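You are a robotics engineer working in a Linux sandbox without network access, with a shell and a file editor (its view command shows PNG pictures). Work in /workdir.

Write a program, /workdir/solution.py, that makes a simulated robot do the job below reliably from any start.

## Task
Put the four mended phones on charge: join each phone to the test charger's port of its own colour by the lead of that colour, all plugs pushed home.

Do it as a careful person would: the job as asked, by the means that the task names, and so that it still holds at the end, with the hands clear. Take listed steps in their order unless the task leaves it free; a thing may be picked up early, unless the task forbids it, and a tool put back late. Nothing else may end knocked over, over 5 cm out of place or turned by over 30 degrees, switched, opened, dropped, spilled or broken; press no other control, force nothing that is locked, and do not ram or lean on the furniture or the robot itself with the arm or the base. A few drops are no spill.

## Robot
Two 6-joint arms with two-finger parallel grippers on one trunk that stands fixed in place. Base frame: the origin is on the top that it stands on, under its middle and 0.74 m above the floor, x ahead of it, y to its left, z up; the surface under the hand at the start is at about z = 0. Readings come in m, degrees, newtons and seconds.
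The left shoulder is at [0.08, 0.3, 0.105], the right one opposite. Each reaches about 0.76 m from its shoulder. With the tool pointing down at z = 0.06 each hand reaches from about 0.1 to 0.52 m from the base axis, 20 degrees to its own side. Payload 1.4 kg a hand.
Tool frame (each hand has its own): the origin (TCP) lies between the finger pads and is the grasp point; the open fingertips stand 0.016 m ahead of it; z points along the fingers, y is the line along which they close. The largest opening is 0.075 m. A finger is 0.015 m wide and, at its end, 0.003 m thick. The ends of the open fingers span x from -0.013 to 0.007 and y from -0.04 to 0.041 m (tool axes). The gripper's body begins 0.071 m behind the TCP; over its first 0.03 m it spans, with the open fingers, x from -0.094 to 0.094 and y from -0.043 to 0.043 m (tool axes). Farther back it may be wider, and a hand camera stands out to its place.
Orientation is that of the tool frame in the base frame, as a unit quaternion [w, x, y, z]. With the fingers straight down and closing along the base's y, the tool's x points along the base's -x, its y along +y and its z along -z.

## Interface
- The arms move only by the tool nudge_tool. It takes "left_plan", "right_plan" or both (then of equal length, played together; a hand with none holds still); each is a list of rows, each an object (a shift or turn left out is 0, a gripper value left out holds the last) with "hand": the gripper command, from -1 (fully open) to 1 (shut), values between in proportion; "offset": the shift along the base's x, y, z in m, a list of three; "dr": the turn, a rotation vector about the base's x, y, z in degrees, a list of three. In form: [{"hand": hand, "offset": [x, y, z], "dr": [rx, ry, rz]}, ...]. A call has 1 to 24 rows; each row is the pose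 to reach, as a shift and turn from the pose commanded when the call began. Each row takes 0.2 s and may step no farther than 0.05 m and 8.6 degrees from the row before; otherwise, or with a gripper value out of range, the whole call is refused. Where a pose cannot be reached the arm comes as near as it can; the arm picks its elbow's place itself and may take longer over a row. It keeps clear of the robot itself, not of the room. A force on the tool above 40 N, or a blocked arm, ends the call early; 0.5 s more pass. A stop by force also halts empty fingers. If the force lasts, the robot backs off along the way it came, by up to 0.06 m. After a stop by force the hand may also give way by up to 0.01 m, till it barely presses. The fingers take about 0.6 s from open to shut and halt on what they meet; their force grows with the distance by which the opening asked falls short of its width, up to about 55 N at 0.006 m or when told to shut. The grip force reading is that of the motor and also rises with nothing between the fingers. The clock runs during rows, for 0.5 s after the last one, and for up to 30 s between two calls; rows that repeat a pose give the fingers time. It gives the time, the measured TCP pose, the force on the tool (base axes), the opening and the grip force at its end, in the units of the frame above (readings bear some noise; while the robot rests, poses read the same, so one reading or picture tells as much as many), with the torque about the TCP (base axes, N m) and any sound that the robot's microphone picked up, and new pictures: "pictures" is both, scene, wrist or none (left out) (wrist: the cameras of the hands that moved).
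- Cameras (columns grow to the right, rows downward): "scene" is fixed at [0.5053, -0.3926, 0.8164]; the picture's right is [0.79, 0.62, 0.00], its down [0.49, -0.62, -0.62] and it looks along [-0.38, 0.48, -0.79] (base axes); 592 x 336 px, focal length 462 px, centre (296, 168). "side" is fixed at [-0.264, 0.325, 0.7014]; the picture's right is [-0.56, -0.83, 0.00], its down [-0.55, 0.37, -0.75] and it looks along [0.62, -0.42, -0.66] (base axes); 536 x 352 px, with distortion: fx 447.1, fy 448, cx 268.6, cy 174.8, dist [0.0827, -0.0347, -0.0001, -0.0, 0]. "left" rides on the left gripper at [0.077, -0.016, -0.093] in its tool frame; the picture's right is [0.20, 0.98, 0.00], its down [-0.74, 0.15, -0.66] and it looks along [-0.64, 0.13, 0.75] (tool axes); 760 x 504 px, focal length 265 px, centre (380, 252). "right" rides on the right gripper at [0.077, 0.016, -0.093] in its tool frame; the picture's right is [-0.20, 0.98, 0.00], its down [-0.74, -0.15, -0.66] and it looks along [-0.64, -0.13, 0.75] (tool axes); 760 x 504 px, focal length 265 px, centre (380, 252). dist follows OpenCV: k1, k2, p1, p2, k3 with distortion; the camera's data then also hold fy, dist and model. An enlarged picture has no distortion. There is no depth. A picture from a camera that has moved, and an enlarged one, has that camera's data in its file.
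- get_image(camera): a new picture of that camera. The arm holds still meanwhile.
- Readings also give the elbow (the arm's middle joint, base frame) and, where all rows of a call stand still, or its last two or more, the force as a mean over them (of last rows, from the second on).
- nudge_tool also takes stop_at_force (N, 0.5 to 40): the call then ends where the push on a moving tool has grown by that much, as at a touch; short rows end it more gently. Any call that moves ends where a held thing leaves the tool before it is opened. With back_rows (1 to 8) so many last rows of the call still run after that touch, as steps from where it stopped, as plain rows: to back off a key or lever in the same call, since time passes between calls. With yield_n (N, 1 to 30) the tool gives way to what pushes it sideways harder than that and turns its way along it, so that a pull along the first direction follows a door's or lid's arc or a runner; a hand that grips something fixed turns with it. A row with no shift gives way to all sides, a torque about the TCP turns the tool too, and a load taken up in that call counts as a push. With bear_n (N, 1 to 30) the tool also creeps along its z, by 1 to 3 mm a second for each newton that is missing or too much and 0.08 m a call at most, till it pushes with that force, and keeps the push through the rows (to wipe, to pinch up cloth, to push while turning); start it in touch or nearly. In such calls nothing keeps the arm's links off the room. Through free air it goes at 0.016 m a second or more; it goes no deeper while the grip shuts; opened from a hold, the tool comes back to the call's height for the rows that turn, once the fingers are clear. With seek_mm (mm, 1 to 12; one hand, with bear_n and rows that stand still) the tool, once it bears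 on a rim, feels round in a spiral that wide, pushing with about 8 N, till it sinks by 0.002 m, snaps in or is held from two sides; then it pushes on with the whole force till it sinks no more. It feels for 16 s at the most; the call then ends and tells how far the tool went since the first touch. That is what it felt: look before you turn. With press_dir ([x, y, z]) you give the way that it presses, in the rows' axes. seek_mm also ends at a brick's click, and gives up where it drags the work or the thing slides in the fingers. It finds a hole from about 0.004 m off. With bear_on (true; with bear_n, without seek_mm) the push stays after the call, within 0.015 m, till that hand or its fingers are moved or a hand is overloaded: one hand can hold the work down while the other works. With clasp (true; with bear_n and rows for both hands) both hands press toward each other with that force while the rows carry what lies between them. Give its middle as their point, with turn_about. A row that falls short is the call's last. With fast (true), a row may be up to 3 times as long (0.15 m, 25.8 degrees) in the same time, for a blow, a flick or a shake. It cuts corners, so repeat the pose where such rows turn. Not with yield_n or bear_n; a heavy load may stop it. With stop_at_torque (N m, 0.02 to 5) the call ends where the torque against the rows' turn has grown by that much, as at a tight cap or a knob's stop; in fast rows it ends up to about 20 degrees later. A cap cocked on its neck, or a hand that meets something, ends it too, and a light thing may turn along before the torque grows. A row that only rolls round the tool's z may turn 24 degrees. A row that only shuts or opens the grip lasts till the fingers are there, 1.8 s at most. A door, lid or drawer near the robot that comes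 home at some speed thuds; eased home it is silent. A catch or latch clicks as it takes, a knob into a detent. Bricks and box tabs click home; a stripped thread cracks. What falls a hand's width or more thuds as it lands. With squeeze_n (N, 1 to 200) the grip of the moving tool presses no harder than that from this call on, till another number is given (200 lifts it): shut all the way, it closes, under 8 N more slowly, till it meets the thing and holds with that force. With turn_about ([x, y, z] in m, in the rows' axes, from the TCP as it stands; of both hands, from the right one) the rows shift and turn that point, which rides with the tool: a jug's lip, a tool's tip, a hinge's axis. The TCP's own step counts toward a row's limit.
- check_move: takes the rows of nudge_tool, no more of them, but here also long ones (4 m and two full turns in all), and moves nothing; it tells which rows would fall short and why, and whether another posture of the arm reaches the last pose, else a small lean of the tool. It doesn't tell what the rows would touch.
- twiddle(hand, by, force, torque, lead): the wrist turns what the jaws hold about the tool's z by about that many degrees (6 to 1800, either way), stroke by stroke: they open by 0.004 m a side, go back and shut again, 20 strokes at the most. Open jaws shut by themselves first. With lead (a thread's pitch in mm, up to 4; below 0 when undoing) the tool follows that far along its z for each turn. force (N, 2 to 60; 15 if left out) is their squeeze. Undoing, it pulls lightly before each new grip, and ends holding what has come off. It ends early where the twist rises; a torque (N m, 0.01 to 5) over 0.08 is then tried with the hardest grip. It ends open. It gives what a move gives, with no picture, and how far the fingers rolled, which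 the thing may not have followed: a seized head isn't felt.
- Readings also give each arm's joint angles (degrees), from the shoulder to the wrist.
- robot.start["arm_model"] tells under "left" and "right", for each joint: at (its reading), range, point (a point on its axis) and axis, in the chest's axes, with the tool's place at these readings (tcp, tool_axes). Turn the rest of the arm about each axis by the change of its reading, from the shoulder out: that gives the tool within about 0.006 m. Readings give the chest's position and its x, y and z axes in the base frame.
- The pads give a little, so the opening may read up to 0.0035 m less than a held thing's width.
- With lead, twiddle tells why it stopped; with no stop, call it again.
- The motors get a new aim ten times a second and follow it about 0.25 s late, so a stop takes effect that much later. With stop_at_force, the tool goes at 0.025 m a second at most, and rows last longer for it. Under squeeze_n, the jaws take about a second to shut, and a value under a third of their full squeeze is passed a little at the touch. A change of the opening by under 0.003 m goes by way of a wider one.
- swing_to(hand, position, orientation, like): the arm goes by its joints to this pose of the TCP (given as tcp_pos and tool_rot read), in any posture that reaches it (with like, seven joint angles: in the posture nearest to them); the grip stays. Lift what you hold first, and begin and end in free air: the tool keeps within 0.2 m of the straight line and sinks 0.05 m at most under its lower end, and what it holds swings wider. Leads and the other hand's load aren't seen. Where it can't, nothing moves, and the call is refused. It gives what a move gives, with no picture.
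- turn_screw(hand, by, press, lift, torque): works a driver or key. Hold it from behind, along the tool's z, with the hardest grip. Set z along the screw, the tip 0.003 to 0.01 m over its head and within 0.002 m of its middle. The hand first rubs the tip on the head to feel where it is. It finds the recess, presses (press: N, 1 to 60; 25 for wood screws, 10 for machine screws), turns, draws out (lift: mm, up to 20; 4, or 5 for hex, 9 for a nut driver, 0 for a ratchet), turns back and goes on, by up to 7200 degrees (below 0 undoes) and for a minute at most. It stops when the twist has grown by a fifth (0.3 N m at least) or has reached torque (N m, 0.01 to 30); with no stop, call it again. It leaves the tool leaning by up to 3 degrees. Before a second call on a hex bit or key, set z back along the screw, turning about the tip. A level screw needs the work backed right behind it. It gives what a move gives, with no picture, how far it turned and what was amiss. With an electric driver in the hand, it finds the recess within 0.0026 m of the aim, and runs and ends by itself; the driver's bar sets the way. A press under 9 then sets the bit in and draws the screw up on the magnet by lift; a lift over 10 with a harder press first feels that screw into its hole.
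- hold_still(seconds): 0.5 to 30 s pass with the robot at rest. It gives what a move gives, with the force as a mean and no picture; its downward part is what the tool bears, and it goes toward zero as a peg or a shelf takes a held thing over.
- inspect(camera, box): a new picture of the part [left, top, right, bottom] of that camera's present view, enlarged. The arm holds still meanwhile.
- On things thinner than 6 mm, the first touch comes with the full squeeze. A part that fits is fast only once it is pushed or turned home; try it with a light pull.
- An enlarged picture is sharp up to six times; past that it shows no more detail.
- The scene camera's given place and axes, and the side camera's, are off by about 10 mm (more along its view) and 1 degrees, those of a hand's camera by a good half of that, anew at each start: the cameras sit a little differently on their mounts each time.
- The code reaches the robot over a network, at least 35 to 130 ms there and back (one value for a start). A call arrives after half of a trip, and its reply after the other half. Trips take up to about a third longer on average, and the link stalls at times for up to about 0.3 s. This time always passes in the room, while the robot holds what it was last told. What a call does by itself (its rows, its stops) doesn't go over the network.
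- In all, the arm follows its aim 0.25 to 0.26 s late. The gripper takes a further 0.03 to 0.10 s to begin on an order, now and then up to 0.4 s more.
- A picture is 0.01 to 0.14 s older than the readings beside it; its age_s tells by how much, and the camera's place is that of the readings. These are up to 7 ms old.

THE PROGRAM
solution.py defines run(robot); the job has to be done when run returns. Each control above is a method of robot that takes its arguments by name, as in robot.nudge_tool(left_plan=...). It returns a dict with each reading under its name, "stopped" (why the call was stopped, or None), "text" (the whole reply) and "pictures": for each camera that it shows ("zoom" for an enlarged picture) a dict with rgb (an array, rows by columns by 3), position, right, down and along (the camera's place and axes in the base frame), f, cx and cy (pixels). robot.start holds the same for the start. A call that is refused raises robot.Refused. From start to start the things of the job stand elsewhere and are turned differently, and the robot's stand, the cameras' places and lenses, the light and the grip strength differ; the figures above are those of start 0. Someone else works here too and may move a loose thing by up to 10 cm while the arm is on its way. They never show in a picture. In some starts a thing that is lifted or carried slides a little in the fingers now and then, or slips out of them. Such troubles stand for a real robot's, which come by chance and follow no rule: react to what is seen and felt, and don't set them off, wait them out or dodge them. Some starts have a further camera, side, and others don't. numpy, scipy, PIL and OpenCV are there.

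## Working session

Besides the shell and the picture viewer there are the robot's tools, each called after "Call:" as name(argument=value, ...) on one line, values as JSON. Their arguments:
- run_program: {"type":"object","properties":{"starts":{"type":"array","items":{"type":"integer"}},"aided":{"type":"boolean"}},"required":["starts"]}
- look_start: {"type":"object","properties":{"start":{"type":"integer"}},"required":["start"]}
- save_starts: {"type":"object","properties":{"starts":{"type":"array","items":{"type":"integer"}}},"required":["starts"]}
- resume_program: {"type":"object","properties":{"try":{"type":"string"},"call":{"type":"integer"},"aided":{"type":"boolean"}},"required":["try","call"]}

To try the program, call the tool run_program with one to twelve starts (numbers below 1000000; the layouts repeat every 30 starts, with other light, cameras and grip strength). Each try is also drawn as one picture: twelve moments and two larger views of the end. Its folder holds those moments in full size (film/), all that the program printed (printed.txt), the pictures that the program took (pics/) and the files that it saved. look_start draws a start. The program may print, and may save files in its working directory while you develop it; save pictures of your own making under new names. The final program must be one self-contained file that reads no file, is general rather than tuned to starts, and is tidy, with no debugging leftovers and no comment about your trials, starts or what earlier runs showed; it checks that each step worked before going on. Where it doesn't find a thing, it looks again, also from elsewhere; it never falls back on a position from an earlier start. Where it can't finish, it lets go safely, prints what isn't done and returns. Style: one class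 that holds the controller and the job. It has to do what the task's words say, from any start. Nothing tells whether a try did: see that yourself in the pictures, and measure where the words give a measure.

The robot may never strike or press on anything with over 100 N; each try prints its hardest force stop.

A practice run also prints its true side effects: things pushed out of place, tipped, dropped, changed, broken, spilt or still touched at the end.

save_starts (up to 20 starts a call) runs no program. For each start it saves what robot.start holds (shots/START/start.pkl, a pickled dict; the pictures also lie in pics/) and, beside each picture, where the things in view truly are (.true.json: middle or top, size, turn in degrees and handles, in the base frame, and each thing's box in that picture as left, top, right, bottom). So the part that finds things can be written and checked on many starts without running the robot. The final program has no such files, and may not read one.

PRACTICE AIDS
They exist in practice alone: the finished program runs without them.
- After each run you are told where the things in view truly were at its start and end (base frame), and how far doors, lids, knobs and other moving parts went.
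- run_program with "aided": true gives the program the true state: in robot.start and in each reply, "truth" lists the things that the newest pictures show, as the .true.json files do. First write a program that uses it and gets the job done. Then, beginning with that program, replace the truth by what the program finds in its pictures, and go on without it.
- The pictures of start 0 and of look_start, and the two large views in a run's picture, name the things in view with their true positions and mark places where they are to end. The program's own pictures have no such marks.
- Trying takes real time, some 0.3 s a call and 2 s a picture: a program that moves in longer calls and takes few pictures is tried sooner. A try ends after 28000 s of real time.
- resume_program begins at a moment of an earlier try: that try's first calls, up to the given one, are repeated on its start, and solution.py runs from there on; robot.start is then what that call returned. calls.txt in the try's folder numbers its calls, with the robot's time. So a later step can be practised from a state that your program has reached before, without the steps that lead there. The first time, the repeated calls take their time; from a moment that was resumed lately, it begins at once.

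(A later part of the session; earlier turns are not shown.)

View /workdir/scratch/a.png

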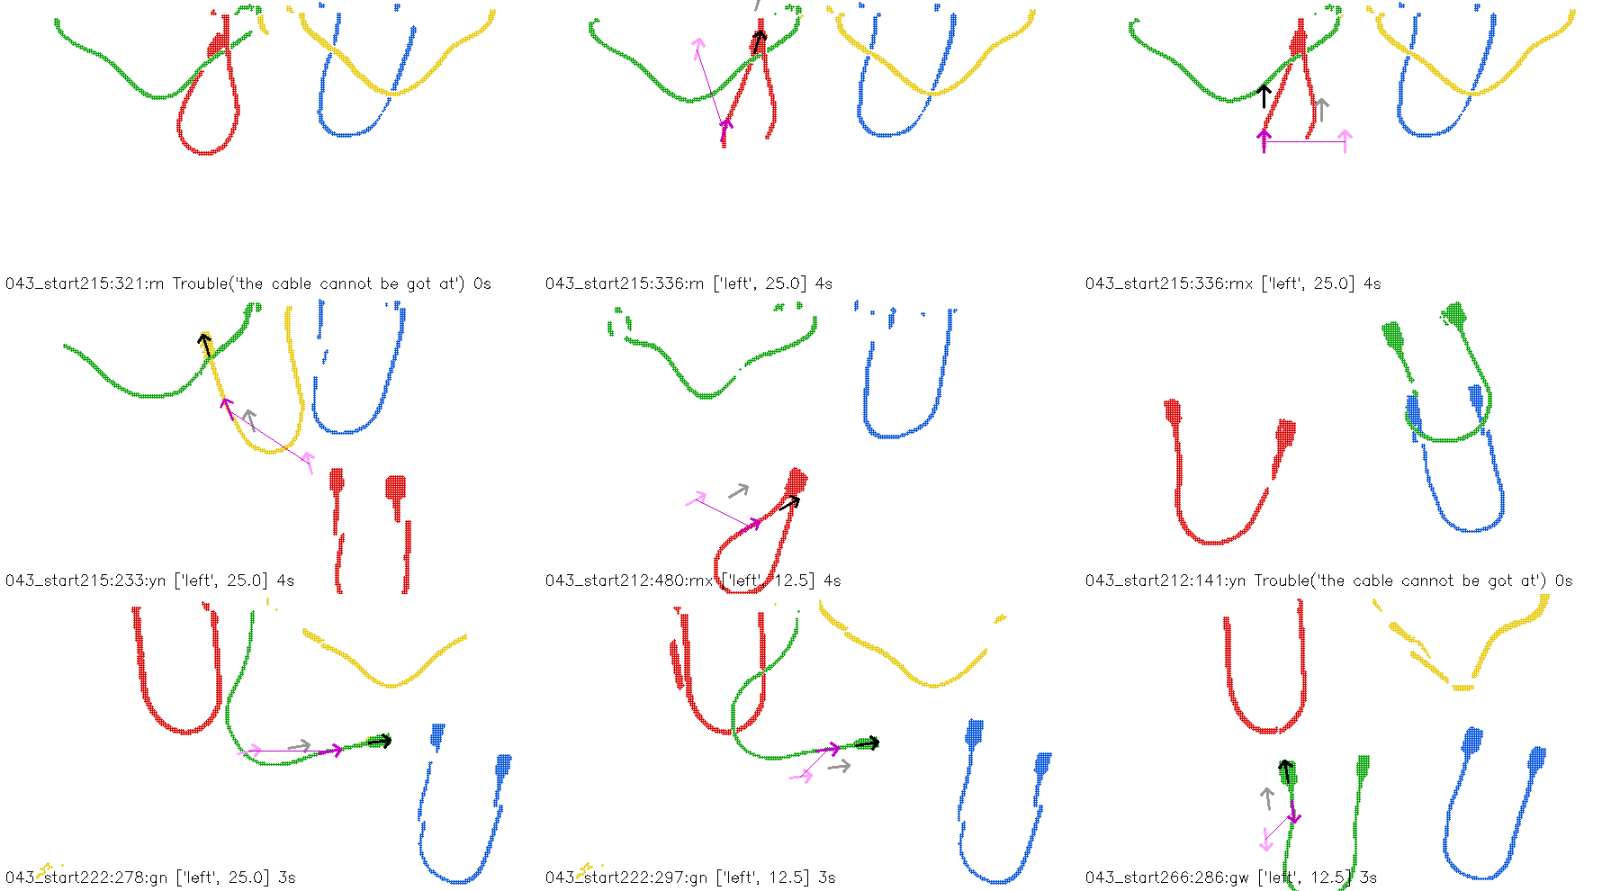

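```bash
cd /workdir; wc -l src/*.py; cat src/e_plan.py
```

```text
  176 src/a_geom.py
   66 src/a_plan.py
  394 src/b_vision.py
  388 src/c_arm.py
  431 src/d_job.py
  416 src/e_plan.py
   55 src/z_dev.py
 1926 total

    # ------------------------------------------------------------ choosing the next move

    def seat(self, name):
        """Pose of a plug that is pushed home."""
        return self.ports[name] @ frame([-BODY[name[1]][0] / 2, 0, 0])

    def takers(self, plug, tilt):
        """The hands that can grip a plug at this pose with their fingers leaning so."""
        key = tilt, plug.round(3).tobytes()
        if key not in self.reach:
            grip = plug @ grip_pose("wide", tilt)
            clear = tilt == TILT or self.depth(plug) > 0.045 - tilt / 1000
            self.reach[key] = [hand for hand in HANDS
                               if clear and self.can_reach(hand, grip, raised(grip, TRAVEL_HEIGHT))]
        barred = [hand for hand, place in self.barred if gap(plug, place)[0] < 0.02]
        return [hand for hand in self.reach[key] if hand not in barred]

    def grip_for(self, name, plug, place=None):
        """The hand and the tilt to take a plug from this pose to a place, or else into its port; or None."""
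        tilts = [TILT] if place is None else [TILT, TILT / 2, 0]
        place = frame([0.015, 0, 0]) @ self.seat(name) if place is None else place
        y = (plug[1, 3] + 2 * place[1, 3]) / 3
        grips = sorted(product(HANDS, tilts), key=lambda grip: -self.arms[grip[0]]["side"] * y - 0.008 * grip[1])
        return next(((hand, tilt) for hand, tilt in grips
                     if hand in self.takers(plug, tilt) and hand in self.takers(place, tilt)), None)

    def side_of(self, name):
        """Whether a plug lay to the left (1) or right (-1) of its partner at first; its cable is untwisted so."""
        wide, narrow = (self.plugs.get((name[0], kind)) for kind in KINDS)
        if name[0] not in self.sides and wide is not None and narrow is not None:
            self.sides[name[0]] = np.sign(apply(inv(wide), narrow[:3, 3])[1])
        return self.sides.get(name[0], 0) * (1 if name[1] == "narrow" else -1)

    def depth(self, plug):
        """How far a plug lies from the row of ports."""
        return -apply(inv(self.row), plug[:3, 3])[0]

    def span(self, colour):
        """Plan view of a lead once it is plugged in."""
        if colour not in self.spans:
            self.spans[colour] = lead_shape(*(self.seat((colour, kind)) for kind in KINDS))
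        return self.spans[colour]

    def is_opposite(self, colour, other):
        """Whether a lead's narrow plug lay on the side that faces away from the phone of the given other colour."""
        across = self.ports[other, "narrow"][1, 3] - self.ports[colour, "wide"][1, 3]
        return self.side_of((colour, "narrow")) * across < 0

    def is_crossed(self, colour):
        """Whether a lead's narrow plug has to be carried over its own cable, which then sweeps the table."""
        return self.is_opposite(colour, colour)

    def overlaps(self, upper, lower):
        """The places where one lead lies on another."""
        return [place for *pair, place in self.crossings if pair == [upper, lower]]

    def headroom(self, colour, name, plug):
        """How far a lead, once plugged in, stays from a plug at this pose, and from where its partner tows it."""
        poses = [plug]
        if name[1] == "narrow" and partner_of(name) not in self.done:
            poses.append(towed(plug, self.seat(partner_of(name)), self.side_of(name)))
        return min(outside(pose, self.span(colour)) for pose in poses) + 1.0 * (self.depth(plug) > SIDING - 0.02)

    def seated(self):
        return [colour for colour in COLOURS if all((colour, kind) in self.done for kind in KINDS)]

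    def loose(self):
        return [colour for colour in COLOURS if self.ends(colour)]

    def ends(self, colour):
        """The loose plugs of a lead, as far as they are found: {name: pose}."""
        return {name: self.plugs[name] for name in product([colour], KINDS) if name in self.plugs}

    def shape(self, colour, ends=None):
        """Plan view of a loose lead, from its wide plug to its narrow one, as it lies or with its plugs elsewhere."""
        ends = ends or self.ends(colour)
        name = next(iter(ends))
        beside = ends[name] @ frame([0, -SPREAD * (self.side_of(name) or 1), 0])
        return lead_shape(*(self.seat(key) if key in self.done else ends.get(key, beside)
                            for key in product([colour], KINDS)))

    def way_to(self, name, place):
        """How much of a lead lies between one of its plugs and a place on it, from 0 to 1."""
        shape = self.shape(name[0])
        share = np.linalg.norm(shape - place, axis=1).argmin() / (len(shape) - 1)
        return share if name[1] == "wide" else 1 - share

    def crowds(self, colour, name):
        """Whether a lead lies where the fingers have to come down for a plug, other than right beneath it."""
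        plug = self.plugs[name]
        beneath = any(room_round(plug, place) < 0.015 for place in self.overlaps(name[0], colour))
        close = room_round(plug, self.cables[colour]) < BODY[name[1]][1] / 2 + 0.008
        return colour != name[0] and close and not beneath

    def overtakes(self, ends, margin=0.0):
        """Whether a lead's wide plug would pass the narrow one on its way to its port, which ties a loop."""
        wide, narrow = product([next(iter(ends))[0]], KINDS)
        return len(ends) == 2 and self.side_of(narrow) * (self.ports[wide][1, 3] - ends[narrow][1, 3]) > -margin

    def blocks(self, other, colour):
        """Whether another lead has to be laid aside before a lead is plugged in."""
        return bool(any(self.headroom(colour, *end) < 0.032 for end in self.ends(other).items())
                    or self.overlaps(other, colour) or self.crowds(other, next(iter(self.ends(colour)))))

    def lane(self, colour):
        """Plan view of a lead that is pushed straight back on to the siding."""
        back = SIDING - np.mean([self.depth(plug) for plug in self.ends(colour).values()])
        return self.shape(colour) - [max(back, 0.0), 0]

    def bother(self, colour):
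        """How hard it is to lay a lead aside."""
        others, lane = [other for other in self.loose() if other != colour], self.lane(colour)
        wide, narrow = (level([*end, 0.004], 0) for end in lane[[0, -1]])
        return (1.0 + 1.5 * any(self.overlaps(other, colour) for other in others)
                + 1.5 * any(cdist(lane, self.shape(other)).min() < 0.01 for other in others)
                + 1.0 * (not self.takers(wide, TILT)) + 1.2 * (not self.takers(wide, 0) or not self.takers(narrow, 0)))

    def lead_order(self):
        """The order of the loose leads that needs the fewest and the easiest moves out of the way."""
        colours = self.loose()
        bother = {colour: self.bother(colour) for colour in colours}
        blocking = [pair for pair in permutations(colours, 2) if self.blocks(*pair)]

        def cost(order):
            total = 2.0 * (self.goal in order[1:])
            for k, colour in enumerate(order):
                total += bother[colour] * any((colour, other) in blocking for other in order[:k])
                total += 5.0 * self.is_crossed(colour) * sum(not self.is_opposite(colour, other) for other in order[:k])
                total += k * (20.0 * ((colour, "wide") in self.done) - 0.3 * self.setbacks[colour, "wide"])
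            return total

        return min(permutations(colours), key=cost)

    def berths(self, colour):
        """The ways to lay the loose plugs of a lead side by side, facing the ports: each is {name: pose}."""
        middle, sides = self.middle(), {name: self.side_of(name) for name in self.ends(colour)}
        return [{name: middle @ frame([-depth, (k + 2 * side) * SPREAD / 4, 0.004 - PORT_HEIGHT])
                 for name, side in sides.items()}
                for depth in (0.075, 0.11, 0.16, SIDING, SIDING + 0.02) for k in range(-14, 15)]

    def rate_berth(self, colour, berth, earlier, obstacles, is_next):
        """What speaks against a berth: the way there, the leads to be plugged in before it and those that lie about."""
        first, now, then = next(iter(berth)), self.shape(colour), self.shape(colour, berth)
        neighbours = np.reshape([plug[:2, 3] for name, plug in self.plugs.items() if name[0] != colour], (-1, 2))
        cost = sum((weight if is_next else 0.5) * (not self.grip_for(first, frame([-spare, 0, 0]) @ berth[first]))
                   for spare, weight in ((0.0, 9.0), (0.018, 3.0)))
        cost += (9.0 if is_next else 1.0) * self.overtakes(berth, 0.012)
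        if partner_of(first) in self.done:
            cost += 12.0 * (gap(berth[first], self.seat(partner_of(first)))[0] > TETHER)
        for name, place in berth.items():
            way = place[:2, 3] - self.plugs[name][:2, 3]
            cost += np.abs(way) @ [2.0, 5.0] + 8.0 * (not self.grip_for(name, place, place))
            cost += sum(np.interp(self.headroom(other, name, place), [0.034, 0.036, 0.08], [weight, 0.8, 0])
                        for other, weight in earlier.items())
            cost += np.interp(room_round(place, neighbours, (-0.025, 0, 0.025)), [0.024, 0.036], [4.0, 0])
        for points, weight in obstacles:
            cost += np.interp(cdist(then, points).min(), [0.008, 0.04], [weight, 0])
            cost += np.interp(cdist((now + then) / 2, points).min(), [0.004, 0.02], [weight / 3, 0])
        return cost

    def first_step(self, name, berth, others):
        """Where to take one plug on the way to a berth, without passing its partner; and what speaks against it.

        The partner slides along on the table, and must not catch on the others.
        """
        place, partner = berth[name], partner_of(name)
        if partner not in berth:
            return place, 0.0
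        side, start = self.side_of(name), self.plugs[partner][:2, 3]
        cost = 4.0 * (cdist(np.linspace(start, berth[partner][:2, 3], 12), others).min(initial=1.0) < 0.01)
        short = 0.048 - side * (place[1, 3] - start[1])
        if short > 0 and side * (place[1, 3] - self.plugs[name][1, 3]) < 0:
            place = frame([0, side * short, 0]) @ place
            cost += 2.5 + 2.0 * (room_round(place, others) < 0.015)
        return place, cost

    def lay_aside(self, colour, order, aside):
        """The best move that takes a lead out of the way: (cost, name of the plug to carry, berth), or None."""
        ahead = order[:order.index(colour)]
        earlier = {other: 10.0 if other not in ahead[1:] else 3.0 for other in ahead + tuple(self.seated())}
        obstacles = [(np.array([[0.03, 0.0]] + [arm["chain"]["points"][0, :2] for arm in self.arms.values()]), 0.7)]
        others = np.zeros((0, 2))
        for other in set(order) - {colour}:
            weight = 4.0 if other in ahead or self.overlaps(colour, other) else 2.0
            obstacles += [(np.vstack([self.shape(other), self.cables[other]]), weight)]
            others = np.vstack([others, obstacles[-1][0]])
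            obstacles += [(self.lane(other), 1.5)] * (other in aside)
        handicaps = {name: min(self.setbacks[name], 3) + 1.5 * max(self.shifts[name] - 1, 0)
                     + 5.0 * any(self.crowds(other, name) for other in COLOURS) for name in self.ends(colour)}
        moves = []
        for berth in self.berths(colour):
            cost = self.rate_berth(colour, berth, earlier, obstacles, aside == order[:1])
            cost += 4.0 * any(cdist(self.shape(colour, berth), self.shape(other)).min() < 0.006 for other in ahead[:1])
            for name in berth:
                place, extra = self.first_step(name, berth, others)
                way = gap(place, self.plugs[name])[0]
                if way > 0.025 and self.grip_for(name, self.plugs[name], place):
                    moves.append((cost + extra + handicaps[name] - min(way, 0.1), name, {**berth, name: place}))
        return min(moves, key=lambda move: move[0], default=None)

    def holds(self, name, others):
        """Where the fingers can take a plug's cable, the best places first: (cost, hold, pose of the plug).

        A plug may have been seen the wrong way round; one that is not found is taken to lie a little ahead of the hold.
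        """
        own, partner, turns = self.cables[name[0]], partner_of(name), (np.eye(4), level([0, 0, 0], np.pi))
        if name in self.plugs:
            plug = self.plugs[name]
            plug = plug @ turns[len(cable_behind(plug @ turns[1], own)) > 2 * len(cable_behind(plug, own)) + 2]
            pairs = [(hold @ turn, plug) for hold, turn in product(cable_behind(plug, own)[1:12], turns)]
        else:
            pairs = [(hold @ turn, hold @ turn @ frame([0.05, 0, 0]))
                     for hold, turn in product(straight_parts(own), turns)]
        found = []
        for hold, plug in pairs:
            beside = own[np.abs((own - hold[:2, 3]) @ hold[:2, 1]) > 0.009]
            room = room_round(hold, np.vstack([others, beside] + self.tugged[name[0]]))
            in_air = partner in self.done and name not in self.plugs and gap(hold, self.seat(partner))[0] < 0.11
            if not in_air and self.is_on_bench(hold) and self.grip_for(name, hold, hold):
                found.append((np.interp(room, [0.008, 0.016, 0.03], [12, 3, 0]) + 25 * gap(hold, plug)[0], hold, plug))
        return sorted(found, key=lambda hold: hold[0])

    def is_on_bench(self, pose):
        return self.depth(pose) > 0.04 and abs(pose[1, 3] - self.middle()[1, 3]) < BENCH

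    def rate_tug(self, name, plug, hold, goal, others):
        """What speaks against dragging a cable from a hold to a goal: where its plug ends up, and the pull on a port."""
        then, partner = trailed(plug, hold, goal), partner_of(name)
        cost = np.interp(room_round(then, others, np.arange(-0.04, 0.02, 0.01)), [0.015, 0.05], [6, 0])
        cost += 6.0 * any(outside(then, self.span(colour)) < 0 for colour in self.seated())
        cost += 15 * gap(hold, goal)[0] + np.interp(gap(plug, then)[0], [0.015, 0.035], [4, 0])
        cost += np.interp(self.depth(then), [0.03, 0.06, SIDING + 0.02, 0.35], [15, 0, 0, 8])
        cost += 2.0 * (not self.grip_for(name, then)) + 4.0 * (not self.grip_for(name, then, then))
        if partner in self.done:
            seat, slack = self.seat(partner), (CABLE_LENGTH - 0.025 - gap(hold, plug)[0]) * (name in self.plugs)
            strain = gap(goal, seat)[0] - max(slack, gap(hold, seat)[0] + 0.01)
            strain = max(strain, gap(then, seat)[0] - TETHER)
            cost += (strain > 0) * (15.0 + 500 * strain)
        return cost

    def plan_tug(self, name):
        """Where to take a plug's cable and where to drag it to: (pose of the plug, hold, goal, hand, tilt)."""
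        others = np.vstack([points for colour, points in self.cables.items() if colour != name[0]]
                           + [self.span(colour) for colour in self.seated()]
                           + [pose[:2, 3] for key, pose in self.plugs.items() if key != name])
        moves, steps = [], np.arange(-0.09, 0.1, 0.03)
        for cost, hold, plug in self.holds(name, others)[:5]:
            for x, y, share in product(steps, steps, (0, 0.4)):
                goal = level(hold[:3, 3] + [x, y, 0], heading(hold) - share * heading(plug))
                grip = np.hypot(x, y) > 0.035 and self.is_on_bench(goal) and self.grip_for(name, hold, goal)
                if grip:
                    moves.append((cost + self.rate_tug(name, plug, hold, goal, others), (plug, hold, goal, *grip)))
        if not moves:
            raise Trouble("the cable cannot be got at")
        self.note("  tugs", len(moves), round(min(move[0] for move in moves), 1))
        return min(moves, key=lambda move: move[0])[1]

    def unhook(self, colours):
        """Where two leads each lie on the other: the move that undoes their front crossing, or None.

        The plug of the one that is on top there goes back over it, into the loop of the other.
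        """
        choices = [(self.way_to(name, place) + min(self.way_to(key, place) for key in self.ends(lower)), name, lower)
                   for upper, lower in permutations(colours, 2) for place in self.overlaps(upper, lower)
                   for name in self.ends(upper)]
        _, name, lower = min(choices)
        shape = self.shape(lower)
        place = level([*(shape[4] + shape[-5]) / 2, 0.004], heading(self.plugs[name]))
        return (name, {name: place}) if self.grip_for(name, self.plugs[name], place) else None

    def next_move(self):
        """The next move: (name of a plug, berth for its lead or None to plug it in)."""
        order = self.lead_order()
        name = next(iter(self.ends(order[0])))
        movable = [colour for colour in order
                   if sum(self.shifts[colour, kind] for kind in KINDS) < (9 if colour == name[0] else 5)]
        aside = [colour for colour in movable if colour != name[0] and self.blocks(colour, name[0])]
        awkward = not self.grip_for(name, self.plugs[name]) or self.overtakes(self.ends(name[0]))
        if not aside and name[0] in movable and awkward:
            aside = [name[0]]
        for upper in movable * 2:
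            if upper not in aside and any(self.overlaps(upper, lower) for lower in aside):
                aside.append(upper)
        free = [colour for colour in aside if not any(self.overlaps(upper, colour) for upper in aside)]
        self.note("PLAN", order, aside, free)
        if aside and not free:
            move = self.unhook(aside)
            if move:
                return move
        moves = [move for move in (self.lay_aside(colour, order, aside) for colour in free or aside) if move]
        self.note("  costs", [(round(move[0], 1), move[1]) for move in moves])
        return min(moves, key=lambda move: move[0])[1:] if moves else (name, None)

    # ------------------------------------------------------------ the job

    def make(self, name, berth):
        """Plug a plug in, or take it to its lead's berth; one that cannot be picked up is dragged into the open."""
        plug, place, partner = self.plugs.get(name), berth and berth[name], partner_of(name)
        grip = name in self.plugs and self.snags[name] < 2 and self.grip_for(name, plug, place)
        try:
            if not grip:
                self.snags[name] = 0
                self.setbacks[name] += 1
                self.tug(name)
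                return
            self.note("MOVE", grip and grip[0] + str(int(grip[1])), name, fmt(self.plugs[name]), "->", place is not None and fmt(place))
            self.snags[name] += 1
            self.pick(name, *grip)
            if berth:
                lag = berth[partner][:3, 3] - self.plugs[partner][:3, 3] if partner in berth else np.zeros(3)
                shove = unit(lag) * GIVE * (np.linalg.norm(lag) > 0.025)
                self.put_down(place, shove * [1, shove[1] * self.side_of(name) > 0, 0])
                self.shifts[name] += 1
            else:
                self.insert()
                self.shifts.clear()
        except Trouble as trouble:
            self.note("TROUBLE", trouble)
            self.setbacks[name] += 1
            if isinstance(trouble, Blocked) and grip and (berth or not self.held):
                self.barred.append((grip[0], place if self.held else plug))
            self.put_back()
        finally:
            self.scores.clear()
            self.traced.clear()

    def put_back(self):
        """Lay a held plug back where it was picked up, or just let go if it is no longer held properly."""
        with suppress(Trouble):
            if self.held:
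                self.check_grip()
                self.put_down(self.plugs[self.held["name"]])
        with suppress(Trouble):
            if self.held:
                self.let_go()

    def choose(self):
        """The next move, once the plugs that it depends on have been seen afresh; None if no loose plug is found."""
        for _ in range(14):
            self.find_missing()
            if not self.plugs:
                return None
            name, berth = self.next_move()
            opening = name[1] == "wide" and not berth
            stale = [key for key in (self.plugs if opening else self.ends(name[0])) if key not in self.scores]
            if stale:
                self.look_for(min(stale, key=lambda key: self.arms[self.looker(self.plugs[key][1, 3])]["parked"]))
            elif (opening or berth or self.is_crossed(name[0])) and name[0] not in self.traced and self.loose()[1:]:
                self.trace(name[0])
            else:
                break
        return (name, berth) if name in self.plugs else None

    def rescue(self, move):
        """The move that drags a lost plug into view, if that is due before the given move; else that move.

        A loose partner gets its turn first, since moving it tows the lost plug along.
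        """
        name, berth = move or (None, None)
        for lost in sorted(self.ports.keys() - self.done - self.plugs.keys()):
            waits = partner_of(lost) == name and (self.shifts[name] > 0 if berth else lost[1] == "wide")
            if (waits or partner_of(lost) not in self.plugs) and self.setbacks[lost] < MOST_SETBACKS / 2:
                return lost, None
        return move

    def check_plugs(self):
        """Look at every plug in its port and push those that have worked loose, till none is left."""
        for _ in range(4):
            names = sorted(self.done, key=lambda name: -self.ports[name][1, 3])
            loose = [name for name in names if self.is_loose(name)]
            if not loose:
                return
            for name in loose:
                with suppress(Trouble):
                    self.push_again(name)
        self.done -= {name for name in loose if self.is_loose(name)}

    def work(self):
        """Look, choose a move and make it, till none is left to try and a last look finds that no plug has come out."""
        for _ in range(MOST_MOVES):
            move, seated = self.rescue(self.choose()), len(self.done)
            if move is None or self.setbacks[move[0]] > MOST_SETBACKS:
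                self.check_plugs()
                if len(self.done) == seated:
                    return
                self.searched = False
                continue
            self.goal = next(iter(self.lead_order()), None)
            self.note_checkpoint("d")
            self.make(*move)
            self.note_checkpoint()
            for name in (move[0], partner_of(move[0])):
                if name in self.plugs and name not in self.scores:
                    self.look_for(name)
        raise Trouble("too many moves were needed")

    def run(self):
        """Do the job, leave both hands empty and clear, and tell what is not done."""
        try:
            self.survey()
            self.work()
        except (Trouble, self.robot.Refused) as trouble:
            print(f"Stopped: {trouble}.")
        finally:
            self.put_back()
            for hand, arm in self.arms.items():
                if not arm["parked"]:
                    with suppress(Trouble):
                        self.park(hand)
        missing = [f"{kind} {colour}" for colour, kind in product(COLOURS, KINDS) if (colour, kind) not in self.done]
        print("Not plugged in: " + ", ".join(missing) + "." if missing else "All four phones are on charge.")


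def run(robot):
    PhoneCharging(robot).run()
```

```bash
cd /workdir; cat src/a_plan.py; cat scratch/t1.py; cat mk.sh; cat fin.py | head -80
```

```text
# ---------------------------------------------------------------- the leads on the table

def partner_of(name):
    return name[0], KINDS[name[1] == "wide"]


def lead_shape(first, second):
    """Plan view of a lead between two plug poses: points from the middle of one plug to that of the other."""
    ends = [pose[:2, 3] - 0.02 * pose[:2, 0] for pose in (first, second)]
    t, reach = np.linspace(0, 1, 36)[:, None], np.arange(0.02, 0.25, 0.005)[:, None, None]
    curves = ((1 - t) ** 3 * ends[0] + 3 * t * (1 - t) ** 2 * (ends[0] - reach * first[:2, 0])
              + 3 * t ** 2 * (1 - t) * (ends[1] - reach * second[:2, 0]) + t ** 3 * ends[1])
    lengths = np.linalg.norm(np.diff(curves, axis=1), axis=2).sum(1)
    return np.vstack([first[:2, 3], curves[np.abs(lengths - CABLE_LENGTH).argmin()], second[:2, 3]])


def outside(plug, shape):
    """How far a plug lies outside the loop of a lead, m; below 0 inside."""
    return -cv2.pointPolygonTest(shape.astype(np.float32), tuple(plug[:2, 3]), True)


def room_round(plug, points, along=(-0.014, -0.006, 0.002)):
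    """Distance from places on a plug's axis, by default where the fingers come down, to the nearest of some points."""
    axis = plug[:2, 3] + np.array(along)[:, None] * plug[:2, 0]
    return np.linalg.norm(axis[:, None] - points, axis=2).min(initial=1.0)


def towed(plug, partner, side):
    """About where a loose plug ends up when its partner, on whose given side it lies, is taken to a pose."""
    offset = apply(inv(partner), plug[:3, 3])
    offset[1] = side * np.clip(side * offset[1], 0.09, 0.14)
    offset[0] += 0.04
    offset[:2] *= min(1.0, TETHER / np.linalg.norm(offset[:2]))
    return level(apply(partner, offset), heading(partner) + side * 0.6)


def trailed(plug, hold, goal):
    """About where a plug ends up when its cable is dragged from a hold to a goal; sideways it mostly springs back."""
    rigid = goal @ inv(hold) @ plug
    drawn = plug @ frame([gap(hold, plug)[0] - gap(goal, plug)[0], 0, 0])
    return between(drawn, rigid, np.interp(gap(hold, plug)[0], [0.045, 0.08], [0.8, 0.2]))


def cable_behind(plug, points):
    """Poses along the cable behind a plug, about 0.01 m apart, as far as it shows among some points."""
    place, way, poses = plug[:2, 3] - 0.025 * plug[:2, 0], -plug[:2, 0], []
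    for _ in range(14):
        place = place + 0.01 * way
        near = points[np.linalg.norm(points - place, axis=1) < 0.008]
        if len(near) > 4:
            way, place = unit(0.015 * way + near.mean(0) - place), near.mean(0)
            poses.append(level([*place, 0.004], np.arctan2(-way[1], -way[0])))
    return poses


def straight_parts(points):
    """Poses along the thin and straight parts of a cable that shows as some points."""
    poses = []
    for point in points[::3]:
        near = points[np.linalg.norm(points - point, axis=1) < 0.011]
        if len(near) > 10 and all(np.linalg.norm(pose[:2, 3] - point) > 0.012 for pose in poses):
            _, spread, axes = np.linalg.svd(near - near.mean(0))
            if spread[1] < 0.3 * spread[0]:
                poses.append(level([*near.mean(0), 0.004], np.arctan2(axes[0, 1], axes[0, 0])))
    return poses
import sys,time; sys.argv=['','scratch/final_b.py','scratch/new.py']+sys.argv[1:]
exec(open('tools/pl.py').read().split('def one')[0]); import cv2
sys.path.insert(0,'tools'); from sheet import sheet
ims=[]
for a in sys.argv[3:]:
    r,n,nm=a.split(':'); M=pickle.load(open(f'runs/{r}/dev.pkl','rb'))['marks']; n,st=max([v for v in M.values() if v[0]<=int(n)],key=lambda v:v[0])
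    name=([c for c in B['COLOURS'] if c[0]==nm[0]][0],'wide' if nm[1]=='w' else 'narrow')
    j=job(B,st); im=np.full((330,600,3),255,np.uint8); y0=j.middle()[1,3]; x0=j.row[0,3]
    px=lambda p:(int(300-(p[1]-y0)*1000),int((x0-p[0])*1000))
    if nm[2:]=='x': j.plugs.pop(name,None)
    for c,col in zip(B['COLOURS'],((0,0,220),(0,160,0),(0,200,230),(220,80,0))):
        for p in j.cables[c]: cv2.circle(im,px(p),1,col,-1)
    def ar(T,col): cv2.arrowedLine(im,px(T[:2,3]-.012*T[:2,0]),px(T[:2,3]+.012*T[:2,0]),col,2,tipLength=.4)
    t=time.time()
    try:
        plug,hold,goal,*g=j.plan_tug(name); ar(plug,(0,0,0)); ar(hold,(200,0,200)); ar(goal,(255,160,255)); ar(B['trailed'](plug,hold,goal),(150,150,150)); cv2.line(im,px(hold[:2,3]),px(goal[:2,3]),(200,0,200))
    except Exception as e: g=repr(e)
    cv2.putText(im,f'{a} {g} {time.time()-t:.0f}s',(5,320),0,.55,(0,0,0)); ims.append(im)
cv2.imwrite('scratch/a.png',sheet(ims,3,0.9))
#!/bin/bash
cd /workdir; cat src/[a-y]_*.py src/z_dev.py "$@" > solution.py; python3 -m py_compile solution.py; date
#!/usr/bin/env python3
"""Build the tidy single file from src/, leaving out the development notes."""
import ast,glob,re,sys
text=''.join(open(f).read() for f in sorted(glob.glob('/workdir/src/[a-y]_*.py')))
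lines=text.split('\n'); drop=set()
for n in ast.walk(ast.parse(text)):
    call=isinstance(n,ast.Expr) and isinstance(n.value,ast.Call) and getattr(n.value.func,'attr','') in ('note','note_checkpoint')
    if call or isinstance(n,ast.FunctionDef) and n.name in ('note','note_checkpoint'): drop|=set(range(n.lineno-1,n.end_lineno))
text='\n'.join(l for k,l in enumerate(lines) if k not in drop)
text=re.sub(r'\n\n\n+(    )',r'\n\n\1',text)
tree=ast.parse(text); names=[n.id for n in ast.walk(tree) if isinstance(n,ast.Name) and isinstance(n.ctx,ast.Load)]+[n.attr for n in ast.walk(tree) if isinstance(n,ast.Attribute) and isinstance(n.ctx,ast.Load)]
for n in ast.walk(tree):
    if isinstance(n,ast.FunctionDef):
        if n.name not in names and n.name!='__init__': print('unused def',n.name)
        loc={m.id for m in ast.walk(n) if isinstance(m,ast.Name) and isinstance(m.ctx,ast.Load)}
        for m in ast.walk(n):
            if isinstance(m,ast.Name) and isinstance(m.ctx,ast.Store) and m.id not in loc and m.id!='_': print('unused local',n.name,m.id)
            if isinstance(m,ast.arg) and m.arg not in loc and m.arg!='self': print('unused arg',n.name,m.arg)
    if isinstance(n,ast.Attribute) and isinstance(n.ctx,ast.Store) and n.attr not in names: print('unused attr',n.attr)
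for n in tree.body:
    for name in ([t.id for t in n.targets] if isinstance(n,ast.Assign) else [a.asname or a.name for a in n.names] if isinstance(n,(ast.Import,ast.ImportFrom)) else []):
        if name not in names: print('unused',name)
for k,l in enumerate(text.split('\n')):
    if len(l)>120: print('long',k+1,len(l),l.strip()[:60])
open(sys.argv[1] if len(sys.argv)>1 else '/workdir/solution.py','w').write(text); print(len(text.split('\n')),'lines')
```

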